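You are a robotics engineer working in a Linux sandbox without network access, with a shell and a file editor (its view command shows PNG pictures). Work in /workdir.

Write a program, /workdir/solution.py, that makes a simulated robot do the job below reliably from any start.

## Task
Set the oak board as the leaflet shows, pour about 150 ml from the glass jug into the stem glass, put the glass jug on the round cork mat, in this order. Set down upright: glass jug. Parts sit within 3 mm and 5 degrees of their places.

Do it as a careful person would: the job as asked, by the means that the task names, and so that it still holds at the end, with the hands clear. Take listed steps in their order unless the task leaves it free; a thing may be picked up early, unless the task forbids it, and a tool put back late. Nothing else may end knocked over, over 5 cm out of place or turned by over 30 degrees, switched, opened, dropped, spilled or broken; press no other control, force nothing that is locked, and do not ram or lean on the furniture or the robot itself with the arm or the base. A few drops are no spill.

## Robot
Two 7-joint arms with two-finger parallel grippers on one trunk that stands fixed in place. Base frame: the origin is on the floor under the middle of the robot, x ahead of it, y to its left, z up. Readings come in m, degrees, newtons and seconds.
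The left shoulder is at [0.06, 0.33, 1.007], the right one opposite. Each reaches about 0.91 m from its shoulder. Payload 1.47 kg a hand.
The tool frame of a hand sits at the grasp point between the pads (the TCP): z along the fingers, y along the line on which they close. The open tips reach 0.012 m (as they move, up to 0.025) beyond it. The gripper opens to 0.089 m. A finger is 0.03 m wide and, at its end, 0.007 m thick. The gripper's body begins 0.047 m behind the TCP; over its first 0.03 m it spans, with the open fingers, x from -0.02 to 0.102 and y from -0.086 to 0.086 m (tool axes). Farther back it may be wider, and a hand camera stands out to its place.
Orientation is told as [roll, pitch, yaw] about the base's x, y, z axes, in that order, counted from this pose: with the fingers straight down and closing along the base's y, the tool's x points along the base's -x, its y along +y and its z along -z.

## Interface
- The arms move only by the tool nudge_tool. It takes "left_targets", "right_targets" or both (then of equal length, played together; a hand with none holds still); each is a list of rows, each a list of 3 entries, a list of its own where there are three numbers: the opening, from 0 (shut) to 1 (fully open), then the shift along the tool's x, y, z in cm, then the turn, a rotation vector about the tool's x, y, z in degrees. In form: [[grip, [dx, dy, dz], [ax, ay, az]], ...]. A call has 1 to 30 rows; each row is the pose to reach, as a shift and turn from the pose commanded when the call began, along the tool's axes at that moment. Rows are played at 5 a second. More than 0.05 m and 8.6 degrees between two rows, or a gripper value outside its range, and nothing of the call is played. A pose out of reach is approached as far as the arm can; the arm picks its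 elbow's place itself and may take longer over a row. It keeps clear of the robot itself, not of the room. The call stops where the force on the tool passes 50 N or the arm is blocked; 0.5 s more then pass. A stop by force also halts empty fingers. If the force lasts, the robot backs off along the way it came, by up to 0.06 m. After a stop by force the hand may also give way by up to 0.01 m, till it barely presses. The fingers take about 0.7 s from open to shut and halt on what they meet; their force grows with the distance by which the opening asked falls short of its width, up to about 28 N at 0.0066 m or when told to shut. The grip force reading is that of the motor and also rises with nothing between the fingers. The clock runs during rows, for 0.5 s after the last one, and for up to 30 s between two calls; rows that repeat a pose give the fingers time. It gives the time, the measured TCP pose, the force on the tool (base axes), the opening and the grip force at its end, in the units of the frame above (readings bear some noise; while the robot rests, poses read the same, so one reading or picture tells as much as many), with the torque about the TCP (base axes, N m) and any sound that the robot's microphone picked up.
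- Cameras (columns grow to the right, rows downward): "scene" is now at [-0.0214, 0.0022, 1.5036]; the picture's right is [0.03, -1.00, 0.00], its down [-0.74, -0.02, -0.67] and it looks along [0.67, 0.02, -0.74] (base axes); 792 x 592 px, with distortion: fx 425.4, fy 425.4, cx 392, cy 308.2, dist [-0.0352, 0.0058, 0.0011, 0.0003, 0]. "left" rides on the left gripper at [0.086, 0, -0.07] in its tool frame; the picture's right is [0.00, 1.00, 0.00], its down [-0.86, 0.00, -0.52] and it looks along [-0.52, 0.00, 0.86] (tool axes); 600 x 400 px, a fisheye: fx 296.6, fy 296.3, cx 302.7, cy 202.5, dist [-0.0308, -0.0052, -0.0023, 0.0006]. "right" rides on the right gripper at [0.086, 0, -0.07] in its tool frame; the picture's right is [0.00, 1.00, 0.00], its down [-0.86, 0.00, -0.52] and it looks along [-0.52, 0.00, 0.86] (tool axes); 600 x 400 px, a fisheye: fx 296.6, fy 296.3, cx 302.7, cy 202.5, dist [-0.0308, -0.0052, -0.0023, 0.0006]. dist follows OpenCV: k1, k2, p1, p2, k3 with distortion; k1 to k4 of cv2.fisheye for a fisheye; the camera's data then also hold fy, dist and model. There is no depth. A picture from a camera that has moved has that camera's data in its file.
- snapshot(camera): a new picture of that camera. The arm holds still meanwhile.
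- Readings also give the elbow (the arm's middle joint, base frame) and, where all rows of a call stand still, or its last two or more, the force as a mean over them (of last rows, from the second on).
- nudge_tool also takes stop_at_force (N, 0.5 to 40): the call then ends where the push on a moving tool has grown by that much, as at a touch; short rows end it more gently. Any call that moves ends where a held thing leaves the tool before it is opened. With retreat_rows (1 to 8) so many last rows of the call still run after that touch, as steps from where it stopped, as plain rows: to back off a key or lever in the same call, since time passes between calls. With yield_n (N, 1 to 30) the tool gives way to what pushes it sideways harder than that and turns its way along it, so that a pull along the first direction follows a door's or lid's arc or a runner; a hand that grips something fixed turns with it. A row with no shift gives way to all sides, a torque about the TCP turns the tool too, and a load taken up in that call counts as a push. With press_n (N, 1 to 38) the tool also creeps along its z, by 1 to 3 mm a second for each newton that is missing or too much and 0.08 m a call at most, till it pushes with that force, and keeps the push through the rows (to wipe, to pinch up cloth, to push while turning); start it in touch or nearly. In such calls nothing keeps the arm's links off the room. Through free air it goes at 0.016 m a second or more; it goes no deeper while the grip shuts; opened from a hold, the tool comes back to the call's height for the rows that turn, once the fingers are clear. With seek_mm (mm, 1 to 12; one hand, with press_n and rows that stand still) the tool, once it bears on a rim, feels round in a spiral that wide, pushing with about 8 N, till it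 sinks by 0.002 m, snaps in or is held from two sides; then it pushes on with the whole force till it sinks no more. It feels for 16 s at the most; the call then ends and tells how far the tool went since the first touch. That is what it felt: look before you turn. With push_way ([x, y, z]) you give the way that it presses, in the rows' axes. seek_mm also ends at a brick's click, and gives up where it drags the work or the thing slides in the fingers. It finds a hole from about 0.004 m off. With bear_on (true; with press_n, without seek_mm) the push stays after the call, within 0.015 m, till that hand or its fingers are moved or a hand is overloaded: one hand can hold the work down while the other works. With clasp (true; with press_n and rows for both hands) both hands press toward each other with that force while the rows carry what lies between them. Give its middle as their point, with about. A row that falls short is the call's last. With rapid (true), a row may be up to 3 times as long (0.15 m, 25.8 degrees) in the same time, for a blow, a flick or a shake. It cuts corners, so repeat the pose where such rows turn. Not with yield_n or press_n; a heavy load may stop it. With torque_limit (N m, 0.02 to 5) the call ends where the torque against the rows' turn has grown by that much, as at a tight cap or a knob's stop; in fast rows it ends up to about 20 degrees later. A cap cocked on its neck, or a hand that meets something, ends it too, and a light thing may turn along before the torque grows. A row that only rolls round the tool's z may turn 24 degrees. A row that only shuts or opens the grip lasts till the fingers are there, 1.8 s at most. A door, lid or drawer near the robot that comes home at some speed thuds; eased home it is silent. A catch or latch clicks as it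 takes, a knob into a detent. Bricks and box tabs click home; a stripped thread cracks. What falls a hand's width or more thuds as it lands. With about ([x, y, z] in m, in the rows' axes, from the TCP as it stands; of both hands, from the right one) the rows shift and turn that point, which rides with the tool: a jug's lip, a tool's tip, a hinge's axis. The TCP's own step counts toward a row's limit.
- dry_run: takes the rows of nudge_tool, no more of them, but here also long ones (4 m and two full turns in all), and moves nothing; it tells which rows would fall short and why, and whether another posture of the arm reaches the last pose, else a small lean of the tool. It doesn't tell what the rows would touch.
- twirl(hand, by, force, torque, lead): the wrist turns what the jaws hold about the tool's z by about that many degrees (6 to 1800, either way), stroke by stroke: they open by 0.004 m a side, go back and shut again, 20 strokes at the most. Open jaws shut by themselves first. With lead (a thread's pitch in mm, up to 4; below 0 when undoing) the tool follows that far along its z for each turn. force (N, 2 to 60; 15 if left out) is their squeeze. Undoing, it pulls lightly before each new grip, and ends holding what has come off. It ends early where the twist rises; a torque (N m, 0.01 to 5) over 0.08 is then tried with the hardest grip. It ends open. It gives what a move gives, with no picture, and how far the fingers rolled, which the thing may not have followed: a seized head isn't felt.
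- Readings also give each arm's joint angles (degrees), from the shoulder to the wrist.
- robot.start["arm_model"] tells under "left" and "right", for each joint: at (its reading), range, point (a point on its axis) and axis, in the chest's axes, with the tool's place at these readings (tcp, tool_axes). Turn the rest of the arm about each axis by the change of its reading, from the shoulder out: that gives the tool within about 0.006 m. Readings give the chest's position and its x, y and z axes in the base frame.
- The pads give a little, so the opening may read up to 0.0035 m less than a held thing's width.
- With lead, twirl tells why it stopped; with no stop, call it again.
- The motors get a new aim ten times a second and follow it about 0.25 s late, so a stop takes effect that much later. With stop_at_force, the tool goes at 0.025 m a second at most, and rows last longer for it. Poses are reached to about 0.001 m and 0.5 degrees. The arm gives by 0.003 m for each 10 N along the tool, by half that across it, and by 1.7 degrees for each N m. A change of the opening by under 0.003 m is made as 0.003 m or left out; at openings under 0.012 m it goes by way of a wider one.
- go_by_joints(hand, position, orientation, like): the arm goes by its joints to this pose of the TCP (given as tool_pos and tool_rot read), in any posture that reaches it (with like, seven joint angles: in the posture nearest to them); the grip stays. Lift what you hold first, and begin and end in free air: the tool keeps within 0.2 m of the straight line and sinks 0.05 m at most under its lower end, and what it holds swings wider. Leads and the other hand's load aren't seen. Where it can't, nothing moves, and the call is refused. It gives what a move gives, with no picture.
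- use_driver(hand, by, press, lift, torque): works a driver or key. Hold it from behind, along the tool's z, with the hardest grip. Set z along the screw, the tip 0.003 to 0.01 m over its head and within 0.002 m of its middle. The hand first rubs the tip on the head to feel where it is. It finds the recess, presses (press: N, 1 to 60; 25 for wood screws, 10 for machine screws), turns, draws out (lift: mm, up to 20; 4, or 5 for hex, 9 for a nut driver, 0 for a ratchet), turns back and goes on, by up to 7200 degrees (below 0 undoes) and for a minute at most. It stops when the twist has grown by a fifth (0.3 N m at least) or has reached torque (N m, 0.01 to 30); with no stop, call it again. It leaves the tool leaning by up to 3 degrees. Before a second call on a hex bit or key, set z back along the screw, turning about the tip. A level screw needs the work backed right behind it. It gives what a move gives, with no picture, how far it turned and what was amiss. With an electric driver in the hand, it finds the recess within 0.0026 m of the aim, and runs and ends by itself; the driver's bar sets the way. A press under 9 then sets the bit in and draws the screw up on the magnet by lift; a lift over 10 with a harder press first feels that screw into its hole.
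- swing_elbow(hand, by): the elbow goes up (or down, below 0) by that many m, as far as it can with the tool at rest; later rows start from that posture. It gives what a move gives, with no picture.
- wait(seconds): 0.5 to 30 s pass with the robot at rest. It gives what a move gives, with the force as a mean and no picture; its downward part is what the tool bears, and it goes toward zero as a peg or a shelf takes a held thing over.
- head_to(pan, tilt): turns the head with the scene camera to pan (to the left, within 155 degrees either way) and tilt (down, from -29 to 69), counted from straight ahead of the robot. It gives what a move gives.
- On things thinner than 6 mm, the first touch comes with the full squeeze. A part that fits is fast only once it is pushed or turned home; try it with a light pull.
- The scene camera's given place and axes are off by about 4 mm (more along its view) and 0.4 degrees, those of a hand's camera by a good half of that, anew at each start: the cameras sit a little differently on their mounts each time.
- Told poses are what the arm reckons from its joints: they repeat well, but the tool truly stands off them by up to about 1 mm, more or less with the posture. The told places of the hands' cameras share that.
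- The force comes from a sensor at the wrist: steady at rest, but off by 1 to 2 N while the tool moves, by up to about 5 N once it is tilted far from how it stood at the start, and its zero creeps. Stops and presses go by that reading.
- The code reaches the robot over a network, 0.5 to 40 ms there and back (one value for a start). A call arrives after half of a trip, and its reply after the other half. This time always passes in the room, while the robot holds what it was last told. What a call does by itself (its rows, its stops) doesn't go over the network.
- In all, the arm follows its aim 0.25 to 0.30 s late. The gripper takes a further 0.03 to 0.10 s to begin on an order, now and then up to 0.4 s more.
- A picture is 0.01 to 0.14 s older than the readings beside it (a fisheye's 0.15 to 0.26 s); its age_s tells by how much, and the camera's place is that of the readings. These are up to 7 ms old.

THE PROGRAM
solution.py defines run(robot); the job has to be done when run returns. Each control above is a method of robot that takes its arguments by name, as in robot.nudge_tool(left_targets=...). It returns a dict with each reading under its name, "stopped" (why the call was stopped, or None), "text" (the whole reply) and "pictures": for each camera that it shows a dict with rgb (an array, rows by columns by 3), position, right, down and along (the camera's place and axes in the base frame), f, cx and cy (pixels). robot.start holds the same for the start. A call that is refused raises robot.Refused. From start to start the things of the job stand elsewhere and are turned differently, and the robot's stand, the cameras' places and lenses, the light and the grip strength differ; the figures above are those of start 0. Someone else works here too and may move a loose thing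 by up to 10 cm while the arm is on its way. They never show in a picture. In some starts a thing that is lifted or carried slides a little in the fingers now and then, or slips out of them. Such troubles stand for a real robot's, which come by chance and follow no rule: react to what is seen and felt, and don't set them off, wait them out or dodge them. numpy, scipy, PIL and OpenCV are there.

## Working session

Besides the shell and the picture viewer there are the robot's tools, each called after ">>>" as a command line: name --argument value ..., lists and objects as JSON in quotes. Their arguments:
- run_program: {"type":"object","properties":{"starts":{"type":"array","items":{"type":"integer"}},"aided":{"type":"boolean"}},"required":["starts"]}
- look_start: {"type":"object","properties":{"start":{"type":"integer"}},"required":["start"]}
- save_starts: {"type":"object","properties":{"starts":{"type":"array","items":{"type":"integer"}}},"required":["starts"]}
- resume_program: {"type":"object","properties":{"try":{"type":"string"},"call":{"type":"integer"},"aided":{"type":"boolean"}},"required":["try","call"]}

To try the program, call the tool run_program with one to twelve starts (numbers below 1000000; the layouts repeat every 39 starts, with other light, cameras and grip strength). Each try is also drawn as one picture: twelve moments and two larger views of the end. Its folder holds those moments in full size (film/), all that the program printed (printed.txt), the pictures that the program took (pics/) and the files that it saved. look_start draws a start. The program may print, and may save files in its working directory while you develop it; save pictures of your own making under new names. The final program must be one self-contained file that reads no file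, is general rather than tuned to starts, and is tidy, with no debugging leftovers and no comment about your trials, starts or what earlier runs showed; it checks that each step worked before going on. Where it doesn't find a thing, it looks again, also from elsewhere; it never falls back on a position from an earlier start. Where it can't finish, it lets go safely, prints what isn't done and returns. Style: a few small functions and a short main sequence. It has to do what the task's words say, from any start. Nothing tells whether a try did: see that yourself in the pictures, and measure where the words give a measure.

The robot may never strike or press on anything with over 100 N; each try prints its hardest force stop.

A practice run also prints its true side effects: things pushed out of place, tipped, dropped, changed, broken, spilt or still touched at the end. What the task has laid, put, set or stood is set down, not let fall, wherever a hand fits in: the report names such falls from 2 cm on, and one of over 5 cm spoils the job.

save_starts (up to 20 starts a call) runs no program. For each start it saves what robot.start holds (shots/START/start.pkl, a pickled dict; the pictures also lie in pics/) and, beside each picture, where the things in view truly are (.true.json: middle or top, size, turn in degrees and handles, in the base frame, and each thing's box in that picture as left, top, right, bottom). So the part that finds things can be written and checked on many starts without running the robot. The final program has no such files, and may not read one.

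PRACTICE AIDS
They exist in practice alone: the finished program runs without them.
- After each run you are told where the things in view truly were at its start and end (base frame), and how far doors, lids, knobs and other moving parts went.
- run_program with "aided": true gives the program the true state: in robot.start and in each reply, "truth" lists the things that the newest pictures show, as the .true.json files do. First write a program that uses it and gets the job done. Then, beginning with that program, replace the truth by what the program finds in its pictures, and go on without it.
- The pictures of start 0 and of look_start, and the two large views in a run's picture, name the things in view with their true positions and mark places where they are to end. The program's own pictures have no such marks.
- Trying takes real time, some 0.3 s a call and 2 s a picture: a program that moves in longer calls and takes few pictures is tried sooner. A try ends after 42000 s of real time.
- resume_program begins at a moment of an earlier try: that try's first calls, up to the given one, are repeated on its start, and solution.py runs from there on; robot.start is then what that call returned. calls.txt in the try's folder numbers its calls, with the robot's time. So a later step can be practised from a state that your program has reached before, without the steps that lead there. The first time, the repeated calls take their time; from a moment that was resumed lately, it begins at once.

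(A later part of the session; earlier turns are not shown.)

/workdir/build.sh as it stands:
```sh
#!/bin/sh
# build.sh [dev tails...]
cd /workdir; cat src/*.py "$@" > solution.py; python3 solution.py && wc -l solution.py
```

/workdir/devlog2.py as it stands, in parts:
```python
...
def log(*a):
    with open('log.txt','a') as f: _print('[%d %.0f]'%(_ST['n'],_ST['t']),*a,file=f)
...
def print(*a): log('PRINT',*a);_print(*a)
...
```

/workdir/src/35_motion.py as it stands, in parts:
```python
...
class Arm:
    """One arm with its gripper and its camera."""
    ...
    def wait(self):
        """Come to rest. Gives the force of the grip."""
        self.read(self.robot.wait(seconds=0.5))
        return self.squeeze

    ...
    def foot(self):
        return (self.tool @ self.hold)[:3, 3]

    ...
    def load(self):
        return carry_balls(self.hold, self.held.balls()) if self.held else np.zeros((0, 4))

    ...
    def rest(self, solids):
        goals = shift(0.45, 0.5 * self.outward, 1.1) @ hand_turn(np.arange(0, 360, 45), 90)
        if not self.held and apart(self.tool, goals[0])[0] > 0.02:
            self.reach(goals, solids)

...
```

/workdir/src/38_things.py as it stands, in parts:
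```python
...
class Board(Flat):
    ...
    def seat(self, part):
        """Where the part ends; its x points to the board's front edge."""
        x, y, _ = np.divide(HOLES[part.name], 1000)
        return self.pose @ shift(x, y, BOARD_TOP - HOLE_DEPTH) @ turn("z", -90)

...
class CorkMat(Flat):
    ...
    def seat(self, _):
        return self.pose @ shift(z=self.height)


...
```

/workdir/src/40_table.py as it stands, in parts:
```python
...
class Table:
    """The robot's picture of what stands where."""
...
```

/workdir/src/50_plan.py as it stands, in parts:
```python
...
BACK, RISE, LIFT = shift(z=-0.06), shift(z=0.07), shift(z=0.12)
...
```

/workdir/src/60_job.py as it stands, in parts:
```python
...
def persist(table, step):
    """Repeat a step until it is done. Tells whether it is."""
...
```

>>> run_program --starts '[382,401,403,404,409,410,413,414,415,417,418,420]'

```text
start 382: the program ran to its end; ended at 2324 s after 1532 calls; force stops 0; side effects: none; picture: runs/050_start382/film.png
truly, at the start (base frame, m): oak board middle [0.657, 0.111, 0.752], turned -85.0 degrees; stem glass middle [0.526, 0.53, 0.833], turned 82.0 degrees; jar of sesame seeds middle [0.544, -0.434, 0.76], turned -1.0 degrees; jar of hemp seeds middle [0.63, -0.197, 0.79], turned 31.0 degrees; jar of chia seeds middle [0.56, -0.194, 0.79], turned -29.0 degrees; covered dish of goji berries middle [0.474, -0.119, 0.768], turned -155.0 degrees; garnish strawberry middle [0.584, -0.095, 0.751], turned -180.0 degrees; wooden seed scoop middle [0.48, -0.222, 0.762], turned 89.0 degrees; red paper straw middle [0.677, 0.448, 0.759], turned 172.0 degrees; green paper straw middle [0.637, 0.453, 0.759], turned 172.0 degrees; glass jug middle [0.507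, 0.397, 0.808], turned 172.0 degrees; round cork mat top [0.472, 0.106, 0.748], turned -86.0 degrees
truly, at the end (base frame, m): oak board middle [0.657, 0.111, 0.752], turned -85.0 degrees; stem glass middle [0.649, 0.211, 0.835], turned 55.0 degrees; jar of sesame seeds middle [0.697, 0.114, 0.792], turned -163.0 degrees; jar of hemp seeds middle [0.702, 0.053, 0.792], turned 108.0 degrees; jar of chia seeds middle [0.707, -0.008, 0.792], turned 52.0 degrees; covered dish of goji berries middle [0.633, -0.002, 0.772], turned -179.0 degrees; garnish strawberry middle [0.623, 0.058, 0.763], turned 67.0 degrees; wooden seed scoop middle [0.619, 0.113, 0.796], turned -87.0 degrees; red paper straw middle [0.71, 0.159, 0.845], turned 27.0 degrees; green paper straw middle [0.599, 0.15, 0.845], turned -63.0 degrees; glass jug middle [0.456, 0.118, 0.808], turned 50.0 degrees; round cork mat top [0.472, 0.106, 0.748], turned -86.0 degrees; dark grey board middle [0.577, 0.462, 0.749], turned 82.0 degrees; dark grey board middle [0.57, -0.252, 0.749], turned -90.0 degrees
146 ml are in the glass.
Done.

start 401: the program ran to its end; ended at 1695 s after 1139 calls; force stops 0; side effects: none; picture: runs/050_start401/film.png
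truly, at the start (base frame, m): oak board middle [0.735, 0.12, 0.752], turned -89.0 degrees; stem glass middle [0.596, 0.48, 0.833], turned 154.0 degrees; jar of sesame seeds middle [0.815, -0.275, 0.76], turned -87.0 degrees; jar of hemp seeds middle [0.609, -0.397, 0.76], turned -174.0 degrees; jar of chia seeds middle [0.699, -0.2, 0.79], turned -86.0 degrees; covered dish of goji berries middle [0.597, -0.202, 0.77], turned 89.0 degrees; garnish strawberry middle [0.704, -0.119, 0.761], turned -142.0 degrees; wooden seed scoop middle [0.528, -0.182, 0.762], turned 92.0 degrees; red paper straw middle [0.72, 0.598, 0.759], turned -116.0 degrees; green paper straw middle [0.703, 0.562, 0.759], turned -116.0 degrees; glass jug middle [0.716, 0.421, 0.808], turned -116.0 degrees; round cork mat top [0.529, 0.133, 0.748], turned -68.0 degrees
truly, at the end (base frame, m): oak board middle [0.735, 0.12, 0.752], turned -89.0 degrees; stem glass middle [0.734, 0.219, 0.835], turned 168.0 degrees; jar of sesame seeds middle [0.774, 0.121, 0.792], turned -94.0 degrees; jar of hemp seeds middle [0.775, 0.058, 0.792], turned -74.0 degrees; jar of chia seeds middle [0.778, -0.004, 0.792], turned -90.0 degrees; covered dish of goji berries middle [0.703, 0.007, 0.772], turned 3.0 degrees; garnish strawberry middle [0.697, 0.068, 0.763], turned -166.0 degrees; wooden seed scoop middle [0.696, 0.122, 0.796], turned -88.0 degrees; red paper straw middle [0.79, 0.165, 0.845], turned -5.0 degrees; green paper straw middle [0.678, 0.162, 0.845], turned -6.0 degrees; glass jug middle [0.515, 0.144, 0.808], turned 47.0 degrees; round cork mat top [0.529, 0.132, 0.748], turned -68.0 degrees; dark grey board middle [0.676, 0.507, 0.749], turned 154.0 degrees
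149 ml are in the glass.
Done.

start 403: the program ran to its end; ended at 1523 s after 1064 calls; force stops 0; side effects: none; picture: runs/050_start403/film.png
truly, at the start (base frame, m): oak board middle [0.605, 0.036, 0.752], turned -91.0 degrees; stem glass middle [0.702, 0.391, 0.833], turned -64.0 degrees; jar of sesame seeds middle [0.659, -0.396, 0.79], turned -63.0 degrees; jar of hemp seeds middle [0.518, -0.249, 0.79], turned -136.0 degrees; jar of chia seeds middle [0.499, -0.335, 0.79], turned 75.0 degrees; covered dish of goji berries middle [0.469, -0.425, 0.77], turned -127.0 degrees; garnish strawberry middle [0.581, -0.366, 0.761], turned 37.0 degrees; wooden seed scoop middle [0.442, -0.306, 0.762], turned 98.0 degrees; red paper straw middle [0.531, 0.374, 0.759], turned 26.0 degrees; green paper straw middle [0.567, 0.391, 0.759], turned 26.0 degrees; glass jug middle [0.642, 0.511, 0.808], turned 26.0 degrees; round cork mat top [0.434, 0.053, 0.748], turned -83.0 degrees
truly, at the end (base frame, m): oak board middle [0.605, 0.036, 0.752], turned -91.0 degrees; stem glass middle [0.609, 0.135, 0.835], turned -140.0 degrees; jar of sesame seeds middle [0.645, 0.035, 0.792], turned 141.0 degrees; jar of hemp seeds middle [0.644, -0.028, 0.792], turned -13.0 degrees; jar of chia seeds middle [0.642, -0.089, 0.792], turned 2.0 degrees; covered dish of goji berries middle [0.568, -0.075, 0.772], turned 45.0 degrees; garnish strawberry middle [0.565, -0.013, 0.763], turned 92.0 degrees; wooden seed scoop middle [0.567, 0.04, 0.796], turned -91.0 degrees; red paper straw middle [0.663, 0.078, 0.845], turned -69.0 degrees; green paper straw middle [0.55, 0.081, 0.845], turned -39.0 degrees; glass jug middle [0.418, 0.063, 0.808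], turned 54.0 degrees; round cork mat top [0.434, 0.053, 0.748], turned -83.0 degrees; dark grey board middle [0.621, 0.418, 0.749], turned -64.0 degrees; dark grey board middle [0.535, -0.319, 0.749], turned -81.0 degrees
150 ml are in the glass.
Done.

start 404: the program ran to its end; ended at 1573 s after 1048 calls; force stops 0; side effects: none; picture: runs/050_start404/film.png
truly, at the start (base frame, m): oak board middle [0.668, -0.027, 0.752], turned -80.0 degrees; stem glass middle [0.483, 0.398, 0.833], turned 89.0 degrees; jar of sesame seeds middle [0.527, -0.407, 0.79], turned 86.0 degrees; jar of hemp seeds middle [0.62, -0.289, 0.79], turned -85.0 degrees; jar of chia seeds middle [0.656, -0.384, 0.79], turned -65.0 degrees; covered dish of goji berries middle [0.547, -0.478, 0.77], turned 115.0 degrees; garnish strawberry middle [0.477, -0.544, 0.751], turned 60.0 degrees; wooden seed scoop middle [0.47, -0.36, 0.762], turned 87.0 degrees; red paper straw middle [0.642, 0.334, 0.759], turned 179.0 degrees; green paper straw middle [0.602, 0.335, 0.759], turned 179.0 degrees; glass jug middle [0.48, 0.263, 0.808], turned 179.0 degrees; round cork mat top [0.484, -0.127, 0.748], turned -91.0 degrees
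truly, at the end (base frame, m): oak board middle [0.668, -0.027, 0.752], turned -80.0 degrees; stem glass middle [0.651, 0.071, 0.835], turned 81.0 degrees; jar of sesame seeds middle [0.707, -0.02, 0.792], turned -61.0 degrees; jar of hemp seeds middle [0.719, -0.081, 0.792], turned -168.0 degrees; jar of chia seeds middle [0.728, -0.142, 0.792], turned 21.0 degrees; covered dish of goji berries middle [0.653, -0.144, 0.772], turned -80.0 degrees; garnish strawberry middle [0.64, -0.081, 0.763], turned 113.0 degrees; wooden seed scoop middle [0.629, -0.029, 0.796], turned -79.0 degrees; red paper straw middle [0.716, 0.026, 0.845], turned -13.0 degrees; green paper straw middle [0.605, 0.006, 0.845], turned 3.0 degrees; glass jug middle [0.465, -0.123, 0.808], turned 77.0 degrees; round cork mat top [0.484, -0.127, 0.748], turned -91.0 degrees; dark grey board middle [0.559, -0.391, 0.749], turned -91.0 degrees; dark grey board middle [0.541, 0.336, 0.749], turned 89.0 degrees
142 ml are in the glass.
Done.

start 409: the program ran to its end; ended at 2483 s after 1603 calls; force stops 0; side effects: none; picture: runs/050_start409/film.png
truly, at the start (base frame, m): oak board middle [0.611, 0.028, 0.752], turned -87.0 degrees; stem glass middle [0.416, 0.297, 0.833], turned 178.0 degrees; jar of sesame seeds middle [0.669, -0.531, 0.76], turned 17.0 degrees; jar of hemp seeds middle [0.607, -0.283, 0.79], turned 77.0 degrees; jar of chia seeds middle [0.6, -0.35, 0.79], turned -90.0 degrees; covered dish of goji berries middle [0.528, -0.355, 0.77], turned 159.0 degrees; garnish strawberry middle [0.561, -0.508, 0.751], turned 157.0 degrees; wooden seed scoop middle [0.43, -0.321, 0.762], turned 89.0 degrees; red paper straw middle [0.481, 0.456,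 0.759], turned -92.0 degrees; green paper straw middle [0.48, 0.416, 0.759], turned -92.0 degrees; glass jug middle [0.551, 0.293, 0.808], turned -92.0 degrees; round cork mat top [0.426, -0.015, 0.748], turned -77.0 degrees
truly, at the end (base frame, m): oak board middle [0.611, 0.028, 0.752], turned -87.0 degrees; stem glass middle [0.605, 0.128, 0.835], turned 117.0 degrees; jar of sesame seeds middle [0.652, 0.03, 0.792], turned 122.0 degrees; jar of hemp seeds middle [0.654, -0.032, 0.792], turned -87.0 degrees; jar of chia seeds middle [0.657, -0.094, 0.792], turned 152.0 degrees; covered dish of goji berries middle [0.582, -0.085, 0.772], turned -38.0 degrees; garnish strawberry middle [0.576, -0.025, 0.763], turned 153.0 degrees; wooden seed scoop middle [0.572, 0.031, 0.796], turned -86.0 degrees; red paper straw middle [0.664, 0.075, 0.845], turned -89.0 degrees; green paper straw middle [0.553, 0.068, 0.845], turned -43.0 degrees; glass jug middle [0.407, -0.011, 0.808], turned 74.0 degrees; round cork mat top [0.426, -0.015, 0.748], turned -77.0 degrees; dark grey board middle [0.478, 0.355, 0.749], turned 178.0 degrees; dark grey board middle [0.52, -0.35, 0.749], turned -90.0 degrees
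Trouble: the red straw did not come along
151 ml are in the glass.
Done.

start 410: the program ran to its end; ended at 2258 s after 1462 calls; force stops 0; side effects: none; picture: runs/050_start410/film.png
truly, at the start (base frame, m): oak board middle [0.617, 0.122, 0.752], turned -94.0 degrees; stem glass middle [0.603, 0.448, 0.833], turned -69.0 degrees; jar of sesame seeds middle [0.554, -0.284, 0.79], turned -153.0 degrees; jar of hemp seeds middle [0.607, -0.084, 0.79], turned 91.0 degrees; jar of chia seeds middle [0.534, -0.121, 0.79], turned 62.0 degrees; covered dish of goji berries middle [0.429, -0.289, 0.77], turned 60.0 degrees; garnish strawberry middle [0.518, -0.205, 0.761], turned -14.0 degrees; wooden seed scoop middle [0.436, -0.161, 0.762], turned 85.0 degrees; red paper straw middle [0.431, 0.446, 0.759], turned 21.0 degrees; green paper straw middle [0.469, 0.461, 0.759], turned 21.0 degrees; glass jug middle [0.555, 0.574, 0.808], turned 21.0 degrees; round cork mat top [0.438, 0.112, 0.748], turned -92.0 degrees
truly, at the end (base frame, m): oak board middle [0.617, 0.122, 0.752], turned -94.0 degrees; stem glass middle [0.625, 0.222, 0.835], turned -120.0 degrees; jar of sesame seeds middle [0.658, 0.12, 0.792], turned 129.0 degrees; jar of hemp seeds middle [0.653, 0.058, 0.792], turned -175.0 degrees; jar of chia seeds middle [0.649, -0.003, 0.792], turned 137.0 degrees; covered dish of goji berries middle [0.576, 0.014, 0.772], turned -159.0 degrees; garnish strawberry middle [0.576, 0.075, 0.763], turned 144.0 degrees; wooden seed scoop middle [0.58, 0.128, 0.796], turned -92.0 degrees; red paper straw middle [0.677, 0.163, 0.845], turned -98.0 degrees; green paper straw middle [0.564, 0.17, 0.845], turned -52.0 degrees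; glass jug middle [0.421, 0.121, 0.808], turned 59.0 degrees; round cork mat top [0.438, 0.112, 0.748], turned -92.0 degrees; dark grey board middle [0.526, 0.483, 0.749], turned -69.0 degrees
Trouble: the fingers did not find the red straw
144 ml are in the glass.
Done.

start 413: the program ran to its end; ended at 1765 s after 1165 calls; force stops 0; side effects: none; picture: runs/050_start413/film.png
truly, at the start (base frame, m): oak board middle [0.684, -0.012, 0.752], turned -88.0 degrees; stem glass middle [0.491, 0.344, 0.833], turned 144.0 degrees; jar of sesame seeds middle [0.68, -0.451, 0.79], turned 86.0 degrees; jar of hemp seeds middle [0.669, -0.275, 0.79], turned 150.0 degrees; jar of chia seeds middle [0.529, -0.534, 0.76], turned -177.0 degrees; covered dish of goji berries middle [0.565, -0.265, 0.77], turned 91.0 degrees; garnish strawberry middle [0.428, -0.238, 0.757], turned -85.0 degrees; wooden seed scoop middle [0.48, -0.322, 0.762], turned 89.0 degrees; red paper straw middle [0.634, 0.438, 0.759], turned -126.0 degrees; green paper straw middle [0.611, 0.406, 0.759], turned -126.0 degrees; glass jug middle [0.6, 0.264, 0.808], turned -126.0 degrees; round cork mat top [0.484, -0.026, 0.748], turned -115.0 degrees
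truly, at the end (base frame, m): oak board middle [0.684, -0.012, 0.752], turned -88.0 degrees; stem glass middle [0.679, 0.088, 0.835], turned 86.0 degrees; jar of sesame seeds middle [0.724, -0.01, 0.792], turned 133.0 degrees; jar of hemp seeds middle [0.727, -0.074, 0.792], turned 109.0 degrees; jar of chia seeds middle [0.729, -0.135, 0.792], turned 47.0 degrees; covered dish of goji berries middle [0.655, -0.125, 0.772], turned 1.0 degrees; garnish strawberry middle [0.646, -0.063, 0.763], turned 7.0 degrees; wooden seed scoop middle [0.645, -0.01, 0.796], turned -88.0 degrees; red paper straw middle [0.739, 0.034, 0.845], turned -16.0 degrees; green paper straw middle [0.626, 0.029, 0.845], turned 25.0 degrees; glass jug middle [0.466, -0.019, 0.808], turned 59.0 degrees; round cork mat top [0.484, -0.026, 0.748], turned -115.0 degrees; dark grey board middle [0.575, 0.357, 0.749], turned 144.0 degrees; dark grey board middle [0.57, -0.35, 0.749], turned -90.0 degrees
Trouble: the scoop is no longer where it was
147 ml are in the glass.
Done.

start 414: the program ran to its end; ended at 1714 s after 1130 calls; force stops 0; side effects: none; picture: runs/050_start414/film.png
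truly, at the start (base frame, m): oak board middle [0.607, 0.023, 0.752], turned -85.0 degrees; stem glass middle [0.578, 0.394, 0.833], turned -77.0 degrees; jar of sesame seeds middle [0.422, -0.417, 0.79], turned 161.0 degrees; jar of hemp seeds middle [0.544, -0.209, 0.79], turned -54.0 degrees; jar of chia seeds middle [0.545, -0.297, 0.79], turned 50.0 degrees; covered dish of goji berries middle [0.475, -0.255, 0.77], turned -90.0 degrees; garnish strawberry middle [0.479, -0.415, 0.761], turned -143.0 degrees; wooden seed scoop middle [0.395, -0.277, 0.762], turned 89.0 degrees; red paper straw middle [0.408, 0.416, 0.759], turned 13.0 degrees; green paper straw middle [0.447, 0.425, 0.759], turned 13.0 degrees; glass jug middle [0.548, 0.525, 0.808], turned 13.0 degrees; round cork mat top [0.426, 0.03, 0.748], turned -95.0 degrees
truly, at the end (base frame, m): oak board middle [0.607, 0.023, 0.752], turned -85.0 degrees; stem glass middle [0.598, 0.124, 0.835], turned 179.0 degrees; jar of sesame seeds middle [0.647, 0.027, 0.792], turned 91.0 degrees; jar of hemp seeds middle [0.653, -0.035, 0.792], turned 73.0 degrees; jar of chia seeds middle [0.659, -0.096, 0.792], turned -37.0 degrees; covered dish of goji berries middle [0.583, -0.091, 0.772], turned 110.0 degrees; garnish strawberry middle [0.574, -0.03, 0.763], turned 107.0 degrees; wooden seed scoop middle [0.569, 0.024, 0.796], turned -86.0 degrees; red paper straw middle [0.659, 0.072, 0.845], turned -73.0 degrees; green paper straw middle [0.548, 0.062, 0.845], turned -48.0 degrees; glass jug middle [0.41, 0.039, 0.808], turned 62.0 degrees; round cork mat top [0.426, 0.03, 0.748], turned -95.0 degrees; dark grey board middle [0.506, 0.439, 0.749], turned -77.0 degrees; dark grey board middle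 [0.485, -0.305, 0.749], turned -90.0 degrees
153 ml are in the glass.
Done.

start 415: the program ran to its end; ended at 1558 s after 1030 calls; force stops 0; side effects: none; picture: runs/050_start415/film.png
truly, at the start (base frame, m): oak board middle [0.67, 0.07, 0.752], turned -90.0 degrees; stem glass middle [0.643, 0.424, 0.833], turned -58.0 degrees; jar of sesame seeds middle [0.622, -0.38, 0.79], turned 5.0 degrees; jar of hemp seeds middle [0.552, -0.248, 0.79], turned -15.0 degrees; jar of chia seeds middle [0.627, -0.224, 0.79], turned 148.0 degrees; covered dish of goji berries middle [0.698, -0.368, 0.77], turned 87.0 degrees; garnish strawberry middle [0.555, -0.37, 0.761], turned 81.0 degrees; wooden seed scoop middle [0.493, -0.238, 0.762], turned 91.0 degrees; red paper straw middle [0.475, 0.389, 0.759], turned 32.0 degrees; green paper straw middle [0.509, 0.41, 0.759], turned 32.0 degrees; glass jug middle [0.571, 0.538, 0.808], turned 32.0 degrees; round cork mat top [0.504, 0.122, 0.748], turned -85.0 degrees
truly, at the end (base frame, m): oak board middle [0.67, 0.07, 0.752], turned -90.0 degrees; stem glass middle [0.67, 0.17, 0.835], turned -129.0 degrees; jar of sesame seeds middle [0.71, 0.071, 0.792], turned 166.0 degrees; jar of hemp seeds middle [0.711, 0.007, 0.792], turned 86.0 degrees; jar of chia seeds middle [0.711, -0.055, 0.792], turned -112.0 degrees; covered dish of goji berries middle [0.637, -0.041, 0.772], turned 120.0 degrees; garnish strawberry middle [0.632, 0.02, 0.763], turned -180.0 degrees; wooden seed scoop middle [0.632, 0.074, 0.796], turned -87.0 degrees; red paper straw middle [0.726, 0.115, 0.845], turned -67.0 degrees; green paper straw middle [0.615, 0.114, 0.845], turned -48.0 degrees; glass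 jug middle [0.487, 0.132, 0.808], turned 59.0 degrees; round cork mat top [0.504, 0.122, 0.748], turned -85.0 degrees; dark grey board middle [0.56, 0.443, 0.749], turned -58.0 degrees; dark grey board middle [0.584, -0.262, 0.749], turned -88.0 degrees
148 ml are in the glass.
Done.

start 417: the program ran to its end; ended at 2053 s after 1383 calls; force stops 0; side effects: none; picture: runs/050_start417/film.png
truly, at the start (base frame, m): oak board middle [0.727, 0.121, 0.752], turned -86.0 degrees; stem glass middle [0.66, 0.37, 0.833], turned -89.0 degrees; jar of sesame seeds middle [0.57, -0.364, 0.79], turned -168.0 degrees; jar of hemp seeds middle [0.717, -0.292, 0.79], turned -67.0 degrees; jar of chia seeds middle [0.503, -0.31, 0.79], turned 44.0 degrees; covered dish of goji berries middle [0.623, -0.228, 0.77], turned -137.0 degrees; garnish strawberry middle [0.695, -0.178, 0.761], turned -35.0 degrees; wooden seed scoop middle [0.53, -0.222, 0.762], turned 89.0 degrees; red paper straw middle [0.498, 0.427, 0.759], turned 1.0 degrees; green paper straw middle [0.538, 0.428, 0.759], turned 1.0 degrees; glass jug middle [0.658, 0.504, 0.808], turned 1.0 degrees; round cork mat top [0.542, 0.115, 0.748], turned -94.0 degrees
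truly, at the end (base frame, m): oak board middle [0.727, 0.121, 0.752], turned -86.0 degrees; stem glass middle [0.719, 0.22, 0.835], turned -117.0 degrees; jar of sesame seeds middle [0.767, 0.125, 0.792], turned 113.0 degrees; jar of hemp seeds middle [0.771, 0.062, 0.792], turned -91.0 degrees; jar of chia seeds middle [0.776, 0.0, 0.792], turned -53.0 degrees; covered dish of goji berries middle [0.702, 0.007, 0.772], turned 164.0 degrees; garnish strawberry middle [0.692, 0.069, 0.763], turned -44.0 degrees; wooden seed scoop middle [0.689, 0.122, 0.796], turned -85.0 degrees; red paper straw middle [0.78, 0.168, 0.845], turned -63.0 degrees; green paper straw middle [0.668, 0.161, 0.845], turned 0.0 degrees; glass jug middle [0.526, 0.129, 0.808], turned 53.0 degrees; round cork mat top [0.542, 0.115, 0.748], turned -94.0 degrees; dark grey board middle [0.599, 0.429, 0.749], turned -89.0 degrees
150 ml are in the glass.
Done.

start 418: the program ran to its end; ended at 1906 s after 1264 calls; force stops 0; side effects: none; picture: runs/050_start418/film.png
truly, at the start (base frame, m): oak board middle [0.56, 0.01, 0.752], turned -90.0 degrees; stem glass middle [0.576, 0.257, 0.833], turned -87.0 degrees; jar of sesame seeds middle [0.478, -0.407, 0.79], turned 127.0 degrees; jar of hemp seeds middle [0.529, -0.301, 0.79], turned -116.0 degrees; jar of chia seeds middle [0.458, -0.33, 0.79], turned -128.0 degrees; covered dish of goji berries middle [0.456, -0.226, 0.77], turned -98.0 degrees; garnish strawberry middle [0.386, -0.378, 0.761], turned -72.0 degrees; wooden seed scoop middle [0.369, -0.274, 0.762], turned 84.0 degrees; red paper straw middle [0.413, 0.31, 0.759], turned 3.0 degrees; green paper straw middle [0.453, 0.312, 0.759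], turned 3.0 degrees; glass jug middle [0.57, 0.392, 0.808], turned 3.0 degrees; round cork mat top [0.387, -0.012, 0.748], turned -88.0 degrees
truly, at the end (base frame, m): oak board middle [0.56, 0.01, 0.752], turned -90.0 degrees; stem glass middle [0.559, 0.111, 0.835], turned 131.0 degrees; jar of sesame seeds middle [0.6, 0.009, 0.792], turned 97.0 degrees; jar of hemp seeds middle [0.6, -0.052, 0.792], turned 140.0 degrees; jar of chia seeds middle [0.6, -0.115, 0.792], turned 151.0 degrees; covered dish of goji berries middle [0.527, -0.101, 0.772], turned -78.0 degrees; garnish strawberry middle [0.523, -0.04, 0.763], turned -27.0 degrees; wooden seed scoop middle [0.522, 0.015, 0.796], turned -90.0 degrees; red paper straw middle [0.616, 0.053, 0.845], turned -114.0 degrees; green paper straw middle [0.505, 0.054, 0.845], turned -28.0 degrees; glass jug middle [0.37, -0.008, 0.808], turned 76.0 degrees; round cork mat top [0.387, -0.012, 0.748], turned -88.0 degrees; dark grey board middle [0.456, -0.31, 0.749], turned -95.0 degrees; dark grey board middle [0.513, 0.315, 0.749], turned -87.0 degrees
Trouble: the sesame jar slipped out of the hand
148 ml are in the glass.
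Done.

start 420: the program ran to its end; ended at 1619 s after 1084 calls; force stops 0; side effects: none; picture: runs/050_start420/film.png
truly, at the start (base frame, m): oak board middle [0.672, -0.096, 0.752], turned -84.0 degrees; stem glass middle [0.666, 0.281, 0.833], turned -69.0 degrees; jar of sesame seeds middle [0.682, -0.482, 0.79], turned -129.0 degrees; jar of hemp seeds middle [0.596, -0.507, 0.79], turned 173.0 degrees; jar of chia seeds middle [0.66, -0.382, 0.79], turned 90.0 degrees; covered dish of goji berries middle [0.469, -0.52, 0.77], turned 63.0 degrees; garnish strawberry middle [0.517, -0.305, 0.761], turned -42.0 degrees; wooden seed scoop middle [0.471, -0.374, 0.762], turned 87.0 degrees; red paper straw middle [0.494, 0.28, 0.759], turned 21.0 degrees; green paper straw middle [0.532, 0.295, 0.759], turned 21.0 degrees; glass jug middle [0.618, 0.407, 0.808], turned 21.0 degrees; round cork mat top [0.489, -0.027, 0.748], turned -102.0 degrees
truly, at the end (base frame, m): oak board middle [0.672, -0.096, 0.752], turned -84.0 degrees; stem glass middle [0.662, 0.003, 0.835], turned -128.0 degrees; jar of sesame seeds middle [0.711, -0.093, 0.792], turned 37.0 degrees; jar of hemp seeds middle [0.718, -0.154, 0.792], turned -78.0 degrees; jar of chia seeds middle [0.725, -0.215, 0.792], turned -28.0 degrees; covered dish of goji berries middle [0.649, -0.212, 0.772], turned -71.0 degrees; garnish strawberry middle [0.639, -0.151, 0.763], turned -125.0 degrees; wooden seed scoop middle [0.634, -0.096, 0.796], turned -85.0 degrees; red paper straw middle [0.723, -0.047, 0.845], turned -79.0 degrees; green paper straw middle [0.612, -0.058, 0.845], turned -47.0 degrees; glass jug middle [0.475, -0.018, 0.808], turned 58.0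 degrees; round cork mat top [0.489, -0.027, 0.748], turned -102.0 degrees; dark grey board middle [0.56, -0.406, 0.749], turned -92.0 degrees; dark grey board middle [0.589, 0.316, 0.749], turned -69.0 degrees
150 ml are in the glass.
Done.
```

```bash
cd /workdir; cat chk.py; cat pv2.py; cat sm.sh; ls runs/050_start401
```

```text
"""chk.py < lines: start | board x y yaw | glass ses hemp chia goji berry scoop red green (x y z, mm) | scoop yaw | jug x y z yaw | cork x y"""
import sys,numpy as np
H=np.array([(-100,0),(0,40),(62,40),(124,40),(112,-34),(50,-38),(-4,-38),(-44,56),(-44,-56)],float);Z=[835,792,792,792,772,763,796,845,845]
for l in sys.stdin:
    v=[float(x) for x in l.replace('|',' ').split()]
    if not v: continue
    n,bx,by,yaw=v[:4];P=np.reshape(v[4:31],(9,3));sy,jx,jy,jz,jyaw,cx,cy=v[31:]
    def off(y): a=np.radians(y);return np.linalg.norm(P[:,:2]-(H@np.array([[np.cos(a),np.sin(a)],[-np.sin(a),np.cos(a)]])+(bx,by)),axis=1)
    y=min(np.arange(yaw-.5,yaw+.51,.05),key=lambda y:(off(y)**2).sum())
    a=np.radians(jyaw-90);j=np.hypot(jx+19.5*np.cos(a)-cx,jy+19.5*np.sin(a)-cy)
    print('%d off'%n,' '.join('%.1f'%d for d in off(y)),'| dz max %.0f'%np.abs(P[:,2]-Z).max(),'| scoop %.1f deg'%((sy-y+180)%360-180),'| jug off %.0f z %d'%(j,jz))
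"""pv2.py RUNPREFIX: last pour picture of each try with marks at 135, 150, 165 ml on the glass's outline"""
from lib import *
ims=[];lab=[]
z=np.arange(74,170,.25);vol=np.cumsum(np.pi*np.interp(z,*Glass.inside.T)**2*.25/1000)
for d in sorted(glob.glob('runs/%s*'%sys.argv[1])):
    R=Run(d[5:]);F=[(int(l[1:].split()[0]),l.split()[3]) for l in open(R.dir+'/log.txt') if '] filling' in l]
    if not F: continue
    G=[f for f in R.fits if f[1]=='glass' and f[0]<=F[0][0]][-1][2];n,ml=F[-1]
    v=R.view(n);c=np.int32(v.project(G[:3,3]+(0,0,.125)));im=np.pad(np.uint8(np.clip(v.rgb,0,255)),((100,100),(100,100),(0,0)))[c[1]:c[1]+200,c[0]:c[0]+200]
    im=cv2.resize(im,None,fx=1.6,fy=1.6);Fc=Glass.shape.facing(G,v.pose[:3,3])
    for m,col in ((120,(0,0,255)),(150,(0,255,0)),(180,(0,0,255))):
        h=np.interp(m,vol,z);r=np.interp(h,*Glass.inside.T);a=np.radians(np.arange(-80,81,16))
        for p in (v.project(carry(Fc,np.column_stack([r*np.cos(a),r*np.sin(a),h+0*a])/1000))-c+100.5)*1.6-.5: cv2.circle(im,tuple(np.int32(np.round(p))),1,col,-1)
    ims.append(im);lab.append(f'{d[-3:]} {ml}')
mont(ims,'v/a.png',4,labels=lab)
#!/bin/sh
# sm.sh RUN : dips per part, straw tilts after release, last filling
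for d in /workdir/runs/$1*; do echo "${d##*start}: $(awk '/\] plan /{n=substr($4,1,3);if(n==p)printf("+");p=n} /DIP/{d++} /ENTER/{printf("%s%d%s ",n,d,($4=="True"?"":"F"));d=0} /ADOPT/{printf("A ")} /GUIDE/{printf("g")} /letgo/{x=$NF;gsub(/\]/,"",x);x+=0;if(x>90)x=180-x;printf("(%s)",x)} /\] filling/{f=$4} END{printf(" pour %s ",f)}' $d/log.txt | cut -c1-${W:-200})"; done
calls.txt
film
film.png
log.pkl
log.txt
pics
printed.txt
solution.py
```

```bash
cd /workdir && python3 chk.py <<'E'
382 657 111 -85 | 649 211 835 697 114 792 702 53 792 707 -8 792 633 -2 772 623 58 763 619 113 796 710 159 845 599 150 845 | -87 | 456 118 808 50 | 472 106
401 735 120 -89 | 734 219 835 774 121 792 775 58 792 778 -4 792 703 7 772 697 68 763 696 122 796 790 165 845 678 162 845 | -88 | 515 144 808 47 | 529 132
403 605 36 -91 | 609 135 835 645 35 792 644 -28 792 642 -89 792 568 -75 772 565 -13 763 567 40 796 663 78 845 550 81 845 | -91 | 418 63 808 54 | 434 53
404 668 -27 -80 | 651 71 835 707 -20 792 719 -81 792 728 -142 792 653 -144 772 640 -81 763 629 -29 796 716 26 845 605 6 845 | -79 | 465 -123 808 77 | 484 -127
409 611 28 -87 | 605 128 835 652 30 792 654 -32 792 657 -94 792 582 -85 772 576 -25 763 572 31 796 664 75 845 553 68 845 | -86 | 407 -11 808 74 | 426 -15
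410 617 122 -94 | 625 222 835 658 120 792 653 58 792 649 -3 792 576 14 772 576 75 763 580 128 796 677 163 845 564 170 845 | -92 | 421 121 808 59 | 438 112
413 684 -12 -88 | 679 88 835 724 -10 792 727 -74 792 729 -135 792 655 -125 772 646 -63 763 645 -10 796 739 34 845 626 29 845 | -88 | 466 -19 808 59 | 484 -26
414 607 23 -85 | 598 124 835 647 27 792 653 -35 792 659 -96 792 583 -91 772 574 -30 763 569 24 796 659 72 845 548 62 845 | -86 | 410 39 808 62 | 426 30
415 670 70 -90 | 670 170 835 710 71 792 711 7 792 711 -55 792 637 -41 772 632 20 763 632 74 796 726 115 845 615 114 845 | -87 | 487 132 808 59 | 504 122
417 727 121 -86 | 719 220 835 767 125 792 771 62 792 776 0 792 702 7 772 692 69 763 689 122 796 780 168 845 668 161 845 | -85 | 526 129 808 53 | 542 115
418 560 10 -90 | 559 111 835 600 9 792 600 -52 792 600 -115 792 527 -101 772 523 -40 763 522 15 796 616 53 845 505 54 845 | -90 | 370 -8 808 76 | 387 -12
420 672 -96 -84 | 662 3 835 711 -93 792 718 -154 792 725 -215 792 649 -212 772 639 -151 763 634 -96 796 723 -47 845 612 -58 845 | -85 | 475 -18 808 58 | 489 -27
E
python3 pv2.py 050; ./sm.sh 050; grep -n "chia\|DIP" runs/050_start382/log.txt | head -20 | cut -c1-160
```

```text
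382 off 0.3 0.3 0.6 1.4 1.6 0.2 1.1 0.8 1.4 | dz max 0 | scoop -1.6 deg | jug off 1 z 808
401 off 1.3 1.0 1.4 1.1 0.4 1.6 1.6 0.2 1.0 | dz max 0 | scoop 1.0 deg | jug off 1 z 808
403 off 1.7 0.0 1.2 0.3 0.1 0.7 1.0 1.0 0.5 | dz max 0 | scoop 0.5 deg | jug off 1 z 808
404 off 0.5 0.4 1.0 0.7 1.1 2.0 1.0 0.4 0.8 | dz max 0 | scoop 1.2 deg | jug off 0 z 808
409 off 0.9 1.1 0.2 0.4 1.0 1.2 1.3 0.7 1.1 | dz max 0 | scoop 1.1 deg | jug off 1 z 808
410 off 1.4 1.3 0.6 1.4 1.5 0.4 0.8 1.5 0.4 | dz max 0 | scoop 1.8 deg | jug off 1 z 808
413 off 1.0 0.4 1.7 0.7 0.6 2.1 1.0 0.8 0.8 | dz max 0 | scoop -0.3 deg | jug off 3 z 808
414 off 1.4 0.4 0.5 1.2 0.8 0.4 0.5 0.3 0.8 | dz max 0 | scoop -1.2 deg | jug off 1 z 808
415 off 0.3 0.9 1.4 1.3 1.3 0.2 0.1 0.8 1.2 | dz max 0 | scoop 2.8 deg | jug off 0 z 808
417 off 1.0 1.1 0.4 0.3 0.7 1.0 0.3 1.1 0.2 | dz max 0 | scoop 0.8 deg | jug off 2 z 808
418 off 1.4 1.0 0.0 1.0 1.4 1.0 1.0 1.0 1.0 | dz max 0 | scoop 0.0 deg | jug off 2 z 808
420 off 0.5 1.3 0.4 0.6 1.3 1.4 0.2 0.5 0.2 | dz max 0 | scoop -0.8 deg | jug off 3 z 808
382: ses4 hem1 chi1 goj2 +A sco1 ggla16F +gla1 red0F +red0F +red4 gggre1 + pour 146 
401: +ses1 hem2 chi1 goj1 sco1 ggla1 red1 gggre1 + pour 149 
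403: ses1 hem1 chi1 +goj1 sco1 gggla1 red1 gre1 + pour 150 
404: ses1 hem1 chi1 goj1 +A sco3 ggla1 red1 gre1 + pour 142 
409: ses8 hem8 chi1 goj1 +++sco16F +sco1 ggla1 +red1 gggggre1 gg+ pour 151 
410: ses1 hem1 chi1 goj1 sco1 g+gla2 red1 ggggggggggggre1 g+ pour 144 
413: ses2 +hem1 chi1 goj1 sco1 gggla1 red1 ggre1 ggg+ pour 147 
414: ses1 hem1 chi1 goj1 sco1 gggla1 red1 ggre1 gggg+ pour 153 
415: ses2 hem3 chi1 goj1 sco1 ggla1 red1 gre1 gg+ pour 148 
417: ses1 hem4 chi2 ++goj1 sco1 ggla1 red1 gggggre1 ggggg+ pour 150 
418: +ses1 hem5 chi13 goj1 sco1 g+gla1 red6 gggre4 g+ pour 148 
420: ses1 hem1 chi1 goj1 sco1 gggla1 red1 ggggre1 + pour 150 
9:[27 32] find chia jar True score 0.71 share 0.60 at [ 560.9 -193.6  791.5] tilt 0.5 2.7s
27:[83 158] DIP False [-0.   0.3  0.2] slide 0.0
29:[87 163] DIP False [ 0.4 -0.1  0.4] slide 0.0
31:[91 169] DIP False [-0.4 -0.3  0.3] slide 0.0
32:[97 177] DIP True [-0.2 -0.1 -9.2] slide 0.0
47:[163 284] DIP True [ 0.1 -0.2 -9.1] slide 0.0
55:[196 335] follow chia jar True score 0.81 share 0.63 at [ 560.3 -194.3  790.6] tilt 0.4 0.1s
56:[196 335] find chia jar True score 0.81 share 0.63 at [ 560.3 -194.3  790.5] tilt 0.5 1.1s
57:[196 335] plan chia jar cost 1.23 right 0.04 pitch 75 camup 0.3 z 0.066 [ 21.  -2.  -4. 128.  -7.  40.  23.] 0.7s
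58:[202 346] follow chia jar True score 0.38 share 0.63 at [ 560.3 -193.7  790.8] tilt 0.0 0.0s
62:[229 389] DIP True [ 0.   0.3 -8.1] slide 0.0
70:[252 422] follow chia jar True score 0.68 share 0.57 at [707.8  -8.6 794. ] tilt 0.4 0.1s
71:[252 422] SEATS chia jar [ 0.2 -0.5  1.5] [  -0.     0.1 -105. ] at [708.1  -9.  792.4] tilt 0.0
72:[252 422] STEP put chia jar True
81:[292 485] DIP False [ 0.1  0.2 -1.1] slide 0.0
82:[298 494] DIP True [ 0.6  0.4 -9. ] slide 0.0
129:[533 862] DIP True [ 0.6 -0.5 -9. ] slide 0.0
152:[628 1029] DIP False [ 0.7 -0.3  8.6] slide 0.0
154:[632 1034] DIP False [-0.5 -0.   9. ] slide 0.0
156:[636 1039] DIP False [ 0.4 -0.2  8.5] slide 0.0
```

View /workdir/v/a.png

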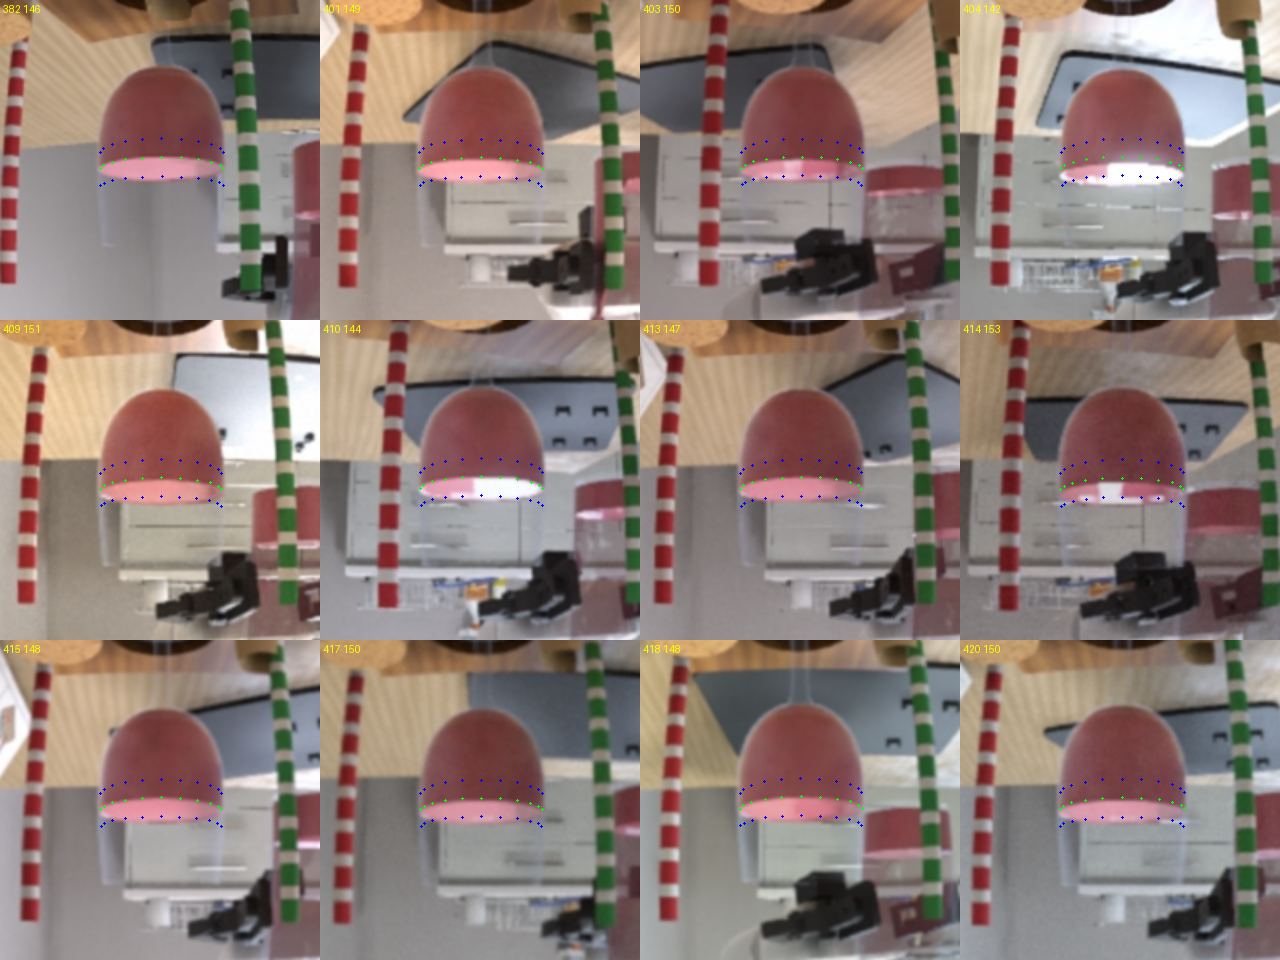

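```bash
cd /workdir && sed -n 202,236p runs/050_start382/calls.txt | awk '{printf "%s:%s ",$1,substr($4,1,4)}'; echo; sed -n 57,70p runs/050_start382/log.txt | cut -c1-170; echo ----; grep -n -B6 -A10 "slipped" runs/050_start418/log.txt | cut -c1-190; echo ----; grep -n "gla\|ENTER" runs/050_start382/log.txt | head -30 | cut -c1-150
```

```text
202:snap 203:nudg 204:nudg 205:wait 206:wait 207:wait 208:nudg 209:nudg 210:go_b 211:wait 212:nudg 213:wait 214:snap 215:nudg 216:wait 217:snap 218:nudg 219:wait 220:snap 221:nudg 222:wait 223:nudg 224:wait 225:nudg 226:nudg 227:wait 228:nudg 229:wait 230:nudg 231:wait 232:nudg 233:wait 234:nudg 235:nudg 236:wait 
[196 335] plan chia jar cost 1.23 right 0.04 pitch 75 camup 0.3 z 0.066 [ 21.  -2.  -4. 128.  -7.  40.  23.] 0.7s
[202 346] follow chia jar True score 0.38 share 0.63 at [ 560.3 -193.7  790.8] tilt 0.0 0.0s
[207 354] squeeze asked 0.0 got 39.2 F 28.1 27.3 27.6
[207 354] closed 39.2 F 27.6
[220 371] anchor 3 [-0.  -1.1  0.1] [-0.   0.1 -0. ] 0.77
[229 389] DIP True [ 0.   0.3 -8.1] slide 0.0
[229 389] ENTER True
[230 390]   nudge_tool {'stop_at_force': 2} stopped in row 2 (right hand): the force on the tool changed by as much as was asked; the commanded pose now lies on the row's
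[231 391] steer off [ 0.2 -0.1 35.9] [0.27, -0.25, 0.49]
[232 393]   nudge_tool {'stop_at_force': 3} stopped in row 3 (right hand): the force on the tool changed by as much as was asked; the commanded pose now lies on the row's
[233 394] steer off [ 0.3 -0.  35.9] [0.45, -0.35, 0.5]
[236 397] steer off [-0.8 -0.1 -0.4] [0.2, -0.36, 0.39]
[252 422] anchor 3 [-0.1 -0.6 -0.7] [-0.   0.1  0.1] 0.75
[252 422] follow chia jar True score 0.68 share 0.57 at [707.8  -8.6 794. ] tilt 0.4 0.1s
----
20-[49 90] find sesame jar True score 0.56 share 0.44 at [ 477.9 -406.9  790.3] tilt 0.3 1.3s
21-[49 90] plan sesame jar cost 1.21 right 0.04 pitch 75 camup 0.3 z 0.078 [ -22.    1.    3.  117.   13.   71. -131.] 0.7s
22-[55 104] follow sesame jar True score 0.63 share 0.47 at [ 477.2 -406.9  790.5] tilt 0.0 0.0s
23-[60 113] squeeze asked 0.0 got 39.6 F 25.1 24.7 25.1
24-[60 113] closed 39.6 F 25.1
25-[62 116]   nudge_tool {} stopped in row 7 (right hand): the held thing left the tool; the commanded pose is now the measured one |  
26:[62 116] PRINT Trouble: the sesame jar slipped out of the hand
27-[79 138] find sesame jar True score 0.64 share 0.45 at [ 477.8 -404.6  792.8] tilt 0.7 2.3s
28-[90 157] follow sesame jar True score 0.61 share 0.43 at [ 477.7 -405.4  790.3] tilt 0.1 0.1s
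29-[90 157] find sesame jar True score 0.61 share 0.44 at [ 477.7 -405.5  790.3] tilt 0.1 1.0s
30-[90 157] plan sesame jar cost 1.31 right 0.04 pitch 60 camup 0.5 z 0.065 [ -42.   22.   25.   96.    6.   90. -149.] 0.7s
31-[96 169] follow sesame jar True score 0.12 share 0.71 at [ 477.7 -405.8  790.3] tilt 0.0 0.0s
32-[101 177] squeeze asked 0.0 got 39.2 F 25.2 24.5 24.9
33-[101 177] closed 39.2 F 24.9
34-[115 197] anchor 3 [-0.6 -1.3 -1.4] [0.1 0.1 0.1] 0.70
35-[124 215] DIP True [ 0.5 -0.2 -7.7] slide 0.0
36-[124 215] ENTER True
----
13:[27 32] find glass True score 0.47 share 0.62 at [525.7 529.8 833.6] tilt 0.1 1.8s
33:[97 177] ENTER True
48:[163 284] ENTER True
63:[229 389] ENTER True
83:[298 494] ENTER True
130:[533 862] ENTER True
144:[597 966] follow glass True score 0.36 share 0.54 at [525.9 530.2 833.6] tilt 0.1 0.1s
145:[597 966] find glass True score 0.36 share 0.54 at [525.9 530.2 833.6] tilt 0.1 0.3s
146:[597 966] plan glass cost 2.37 left 0.01 pitch 20 camup 0.9 z 0.048 [ -55.   51.    4.   74.   47.  107. -137.] 0.8s
147:[604 982] follow glass True score 0.03 share 0.54 at [526.  530.3 833.5] tilt 0.0 0.0s
183:[694 1115] ENTER False
189:[731 1178] follow glass True score 0.30 share 0.56 at [540.3 539.4 834. ] tilt 0.1 0.1s
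190:[731 1178] find glass True score 0.30 share 0.55 at [540.3 539.4 833.9] tilt 0.1 0.4s
191:[731 1178] plan glass cost 2.37 left 0.01 pitch 20 camup 0.9 z 0.048 [ -54.   57.    4.   63.   47.  110. -134.] 0.7s
192:[738 1190] follow glass True score 0.15 share 0.49 at [540.  540.4 834. ] tilt 0.0 0.0s
197:[765 1242] ENTER True
204:[788 1274] follow glass True score 0.37 share 0.67 at [649.4 210.5 835.8] tilt 0.2 0.1s
205:[788 1274] SEATS glass [0.1 0.4 0.5] [  0.1   0.  149.8] at [649.7 210.9 835.3] tilt 0.0
206:[788 1274] STEP put glass True
220:[854 1363] ENTER False
237:[962 1518] ENTER False
268:[1109 1730] ENTER True
309:[1286 1984] ENTER True
329:[1385 2188] follow glass True score 0.22 share 0.62 at [649.3 209.6 835.8] tilt 0.0 0.0s
376:[1476 2235] PRINT 146 ml are in the glass.
```

```bash
cd /workdir && cat > res382.py <<'E'


# ---- dev: go on from call 209 of 048_start382
import pickle
def run(robot):
    first = pickle.load(open('/workdir/shots/382/start.pkl', 'rb'))
    class R:
        start, Refused = first, robot.Refused
        def __getattr__(s, n): return getattr(robot, n)
    table = Table(R())
    fits = pickle.load(open('/workdir/runs/050_start382/log.pkl', 'rb'))['fits']
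    for t in (*table.flats, table.leaflet, *table.loose):
        mine = [f for f in fits if f[1] == t.name and f[0] <= 202]
        t.pose = mine[0 if t is table.board else -1][2]; table.perches[t] = mine[0][2]
    table.board.pose = [f for f in fits if f[1] == 'board' and f[0] <= 202][-1][2]
    for a in table.arms: a.wait()
    arm, jar = table.arms[1], table.parts[2]
    arm.opening, arm.held, arm.gripped = 0, jar, 0.0392
    arm.hold = inv(inv(LIFT) @ arm.tool) @ jar.pose
    before = arm.foot()
    ch = Arm.check_hold
    def check(a):
        f = a.foot(); ch(a)
        if norm(a.foot() - f) > 1e-6: print('hold changed', np.round(1000 * (a.foot() - f), 1), 'width', a.width)
    Arm.check_hold = check
    print('width', arm.width)
    print('put', persist(table, partial(put, table, jar, table.board)), np.round(1000 * (jar.pose - table.board.seat(jar))[:3, 3], 1))
    table.rest()
E
./build.sh res382.py
```

```text
1698 solution.py
```

>>> save_starts --starts '[382]'

```text
shots/382: start.pkl, pics/000_scene.true.json, pics/000_right.true.json, pics/000_left.true.json
```

>>> resume_program --try "048_start382" --call 209

```text
start 382: the program ran to its end; ended at 615 s after 171 calls; force stops 0; side effects: none; picture: runs/052_start382/film.png
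truly, at the start (base frame, m): oak board middle [0.657, 0.111, 0.752], turned -85.0 degrees; stem glass middle [0.526, 0.53, 0.833], turned 82.0 degrees; jar of sesame seeds middle [0.544, -0.434, 0.76], turned -1.0 degrees; jar of hemp seeds middle [0.63, -0.197, 0.79], turned 31.0 degrees; jar of chia seeds middle [0.56, -0.194, 0.79], turned -29.0 degrees; covered dish of goji berries middle [0.474, -0.119, 0.768], turned -155.0 degrees; garnish strawberry middle [0.584, -0.095, 0.751], turned -180.0 degrees; wooden seed scoop middle [0.48, -0.222, 0.762], turned 89.0 degrees; red paper straw middle [0.677, 0.448, 0.759], turned 172.0 degrees; green paper straw middle [0.637, 0.453, 0.759], turned 172.0 degrees; glass jug middle [0.507, 0.397, 0.808], turned 172.0 degrees; round cork mat top [0.472, 0.106, 0.748], turned -86.0 degrees
truly, at the end (base frame, m): oak board middle [0.657, 0.111, 0.752], turned -85.0 degrees; stem glass middle [0.526, 0.53, 0.833], turned 82.0 degrees; jar of sesame seeds middle [0.696, 0.114, 0.792], turned -164.0 degrees; jar of hemp seeds middle [0.702, 0.053, 0.792], turned 108.0 degrees; jar of chia seeds middle [0.707, -0.008, 0.792], turned 113.0 degrees; covered dish of goji berries middle [0.474, -0.119, 0.768], turned -155.0 degrees; garnish strawberry middle [0.584, -0.095, 0.751], turned -180.0 degrees; wooden seed scoop middle [0.479, -0.222, 0.761], turned 26.0 degrees; red paper straw middle [0.677, 0.448, 0.759], turned 172.0 degrees; green paper straw middle [0.637, 0.453, 0.759], turned 172.0 degrees; glass jug middle [0.507, 0.397, 0.808], turned 172.0 degrees; round cork mat top [0.472, 0.106, 0.748], turned -86.0 degrees; dark grey board middle [0.577, 0.462, 0.749], turned 82.0 degrees
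width 0.034
hold changed [ -0.5  -0.1 -43. ] width 0.034
put True [-0.2  1.   1.4]
```

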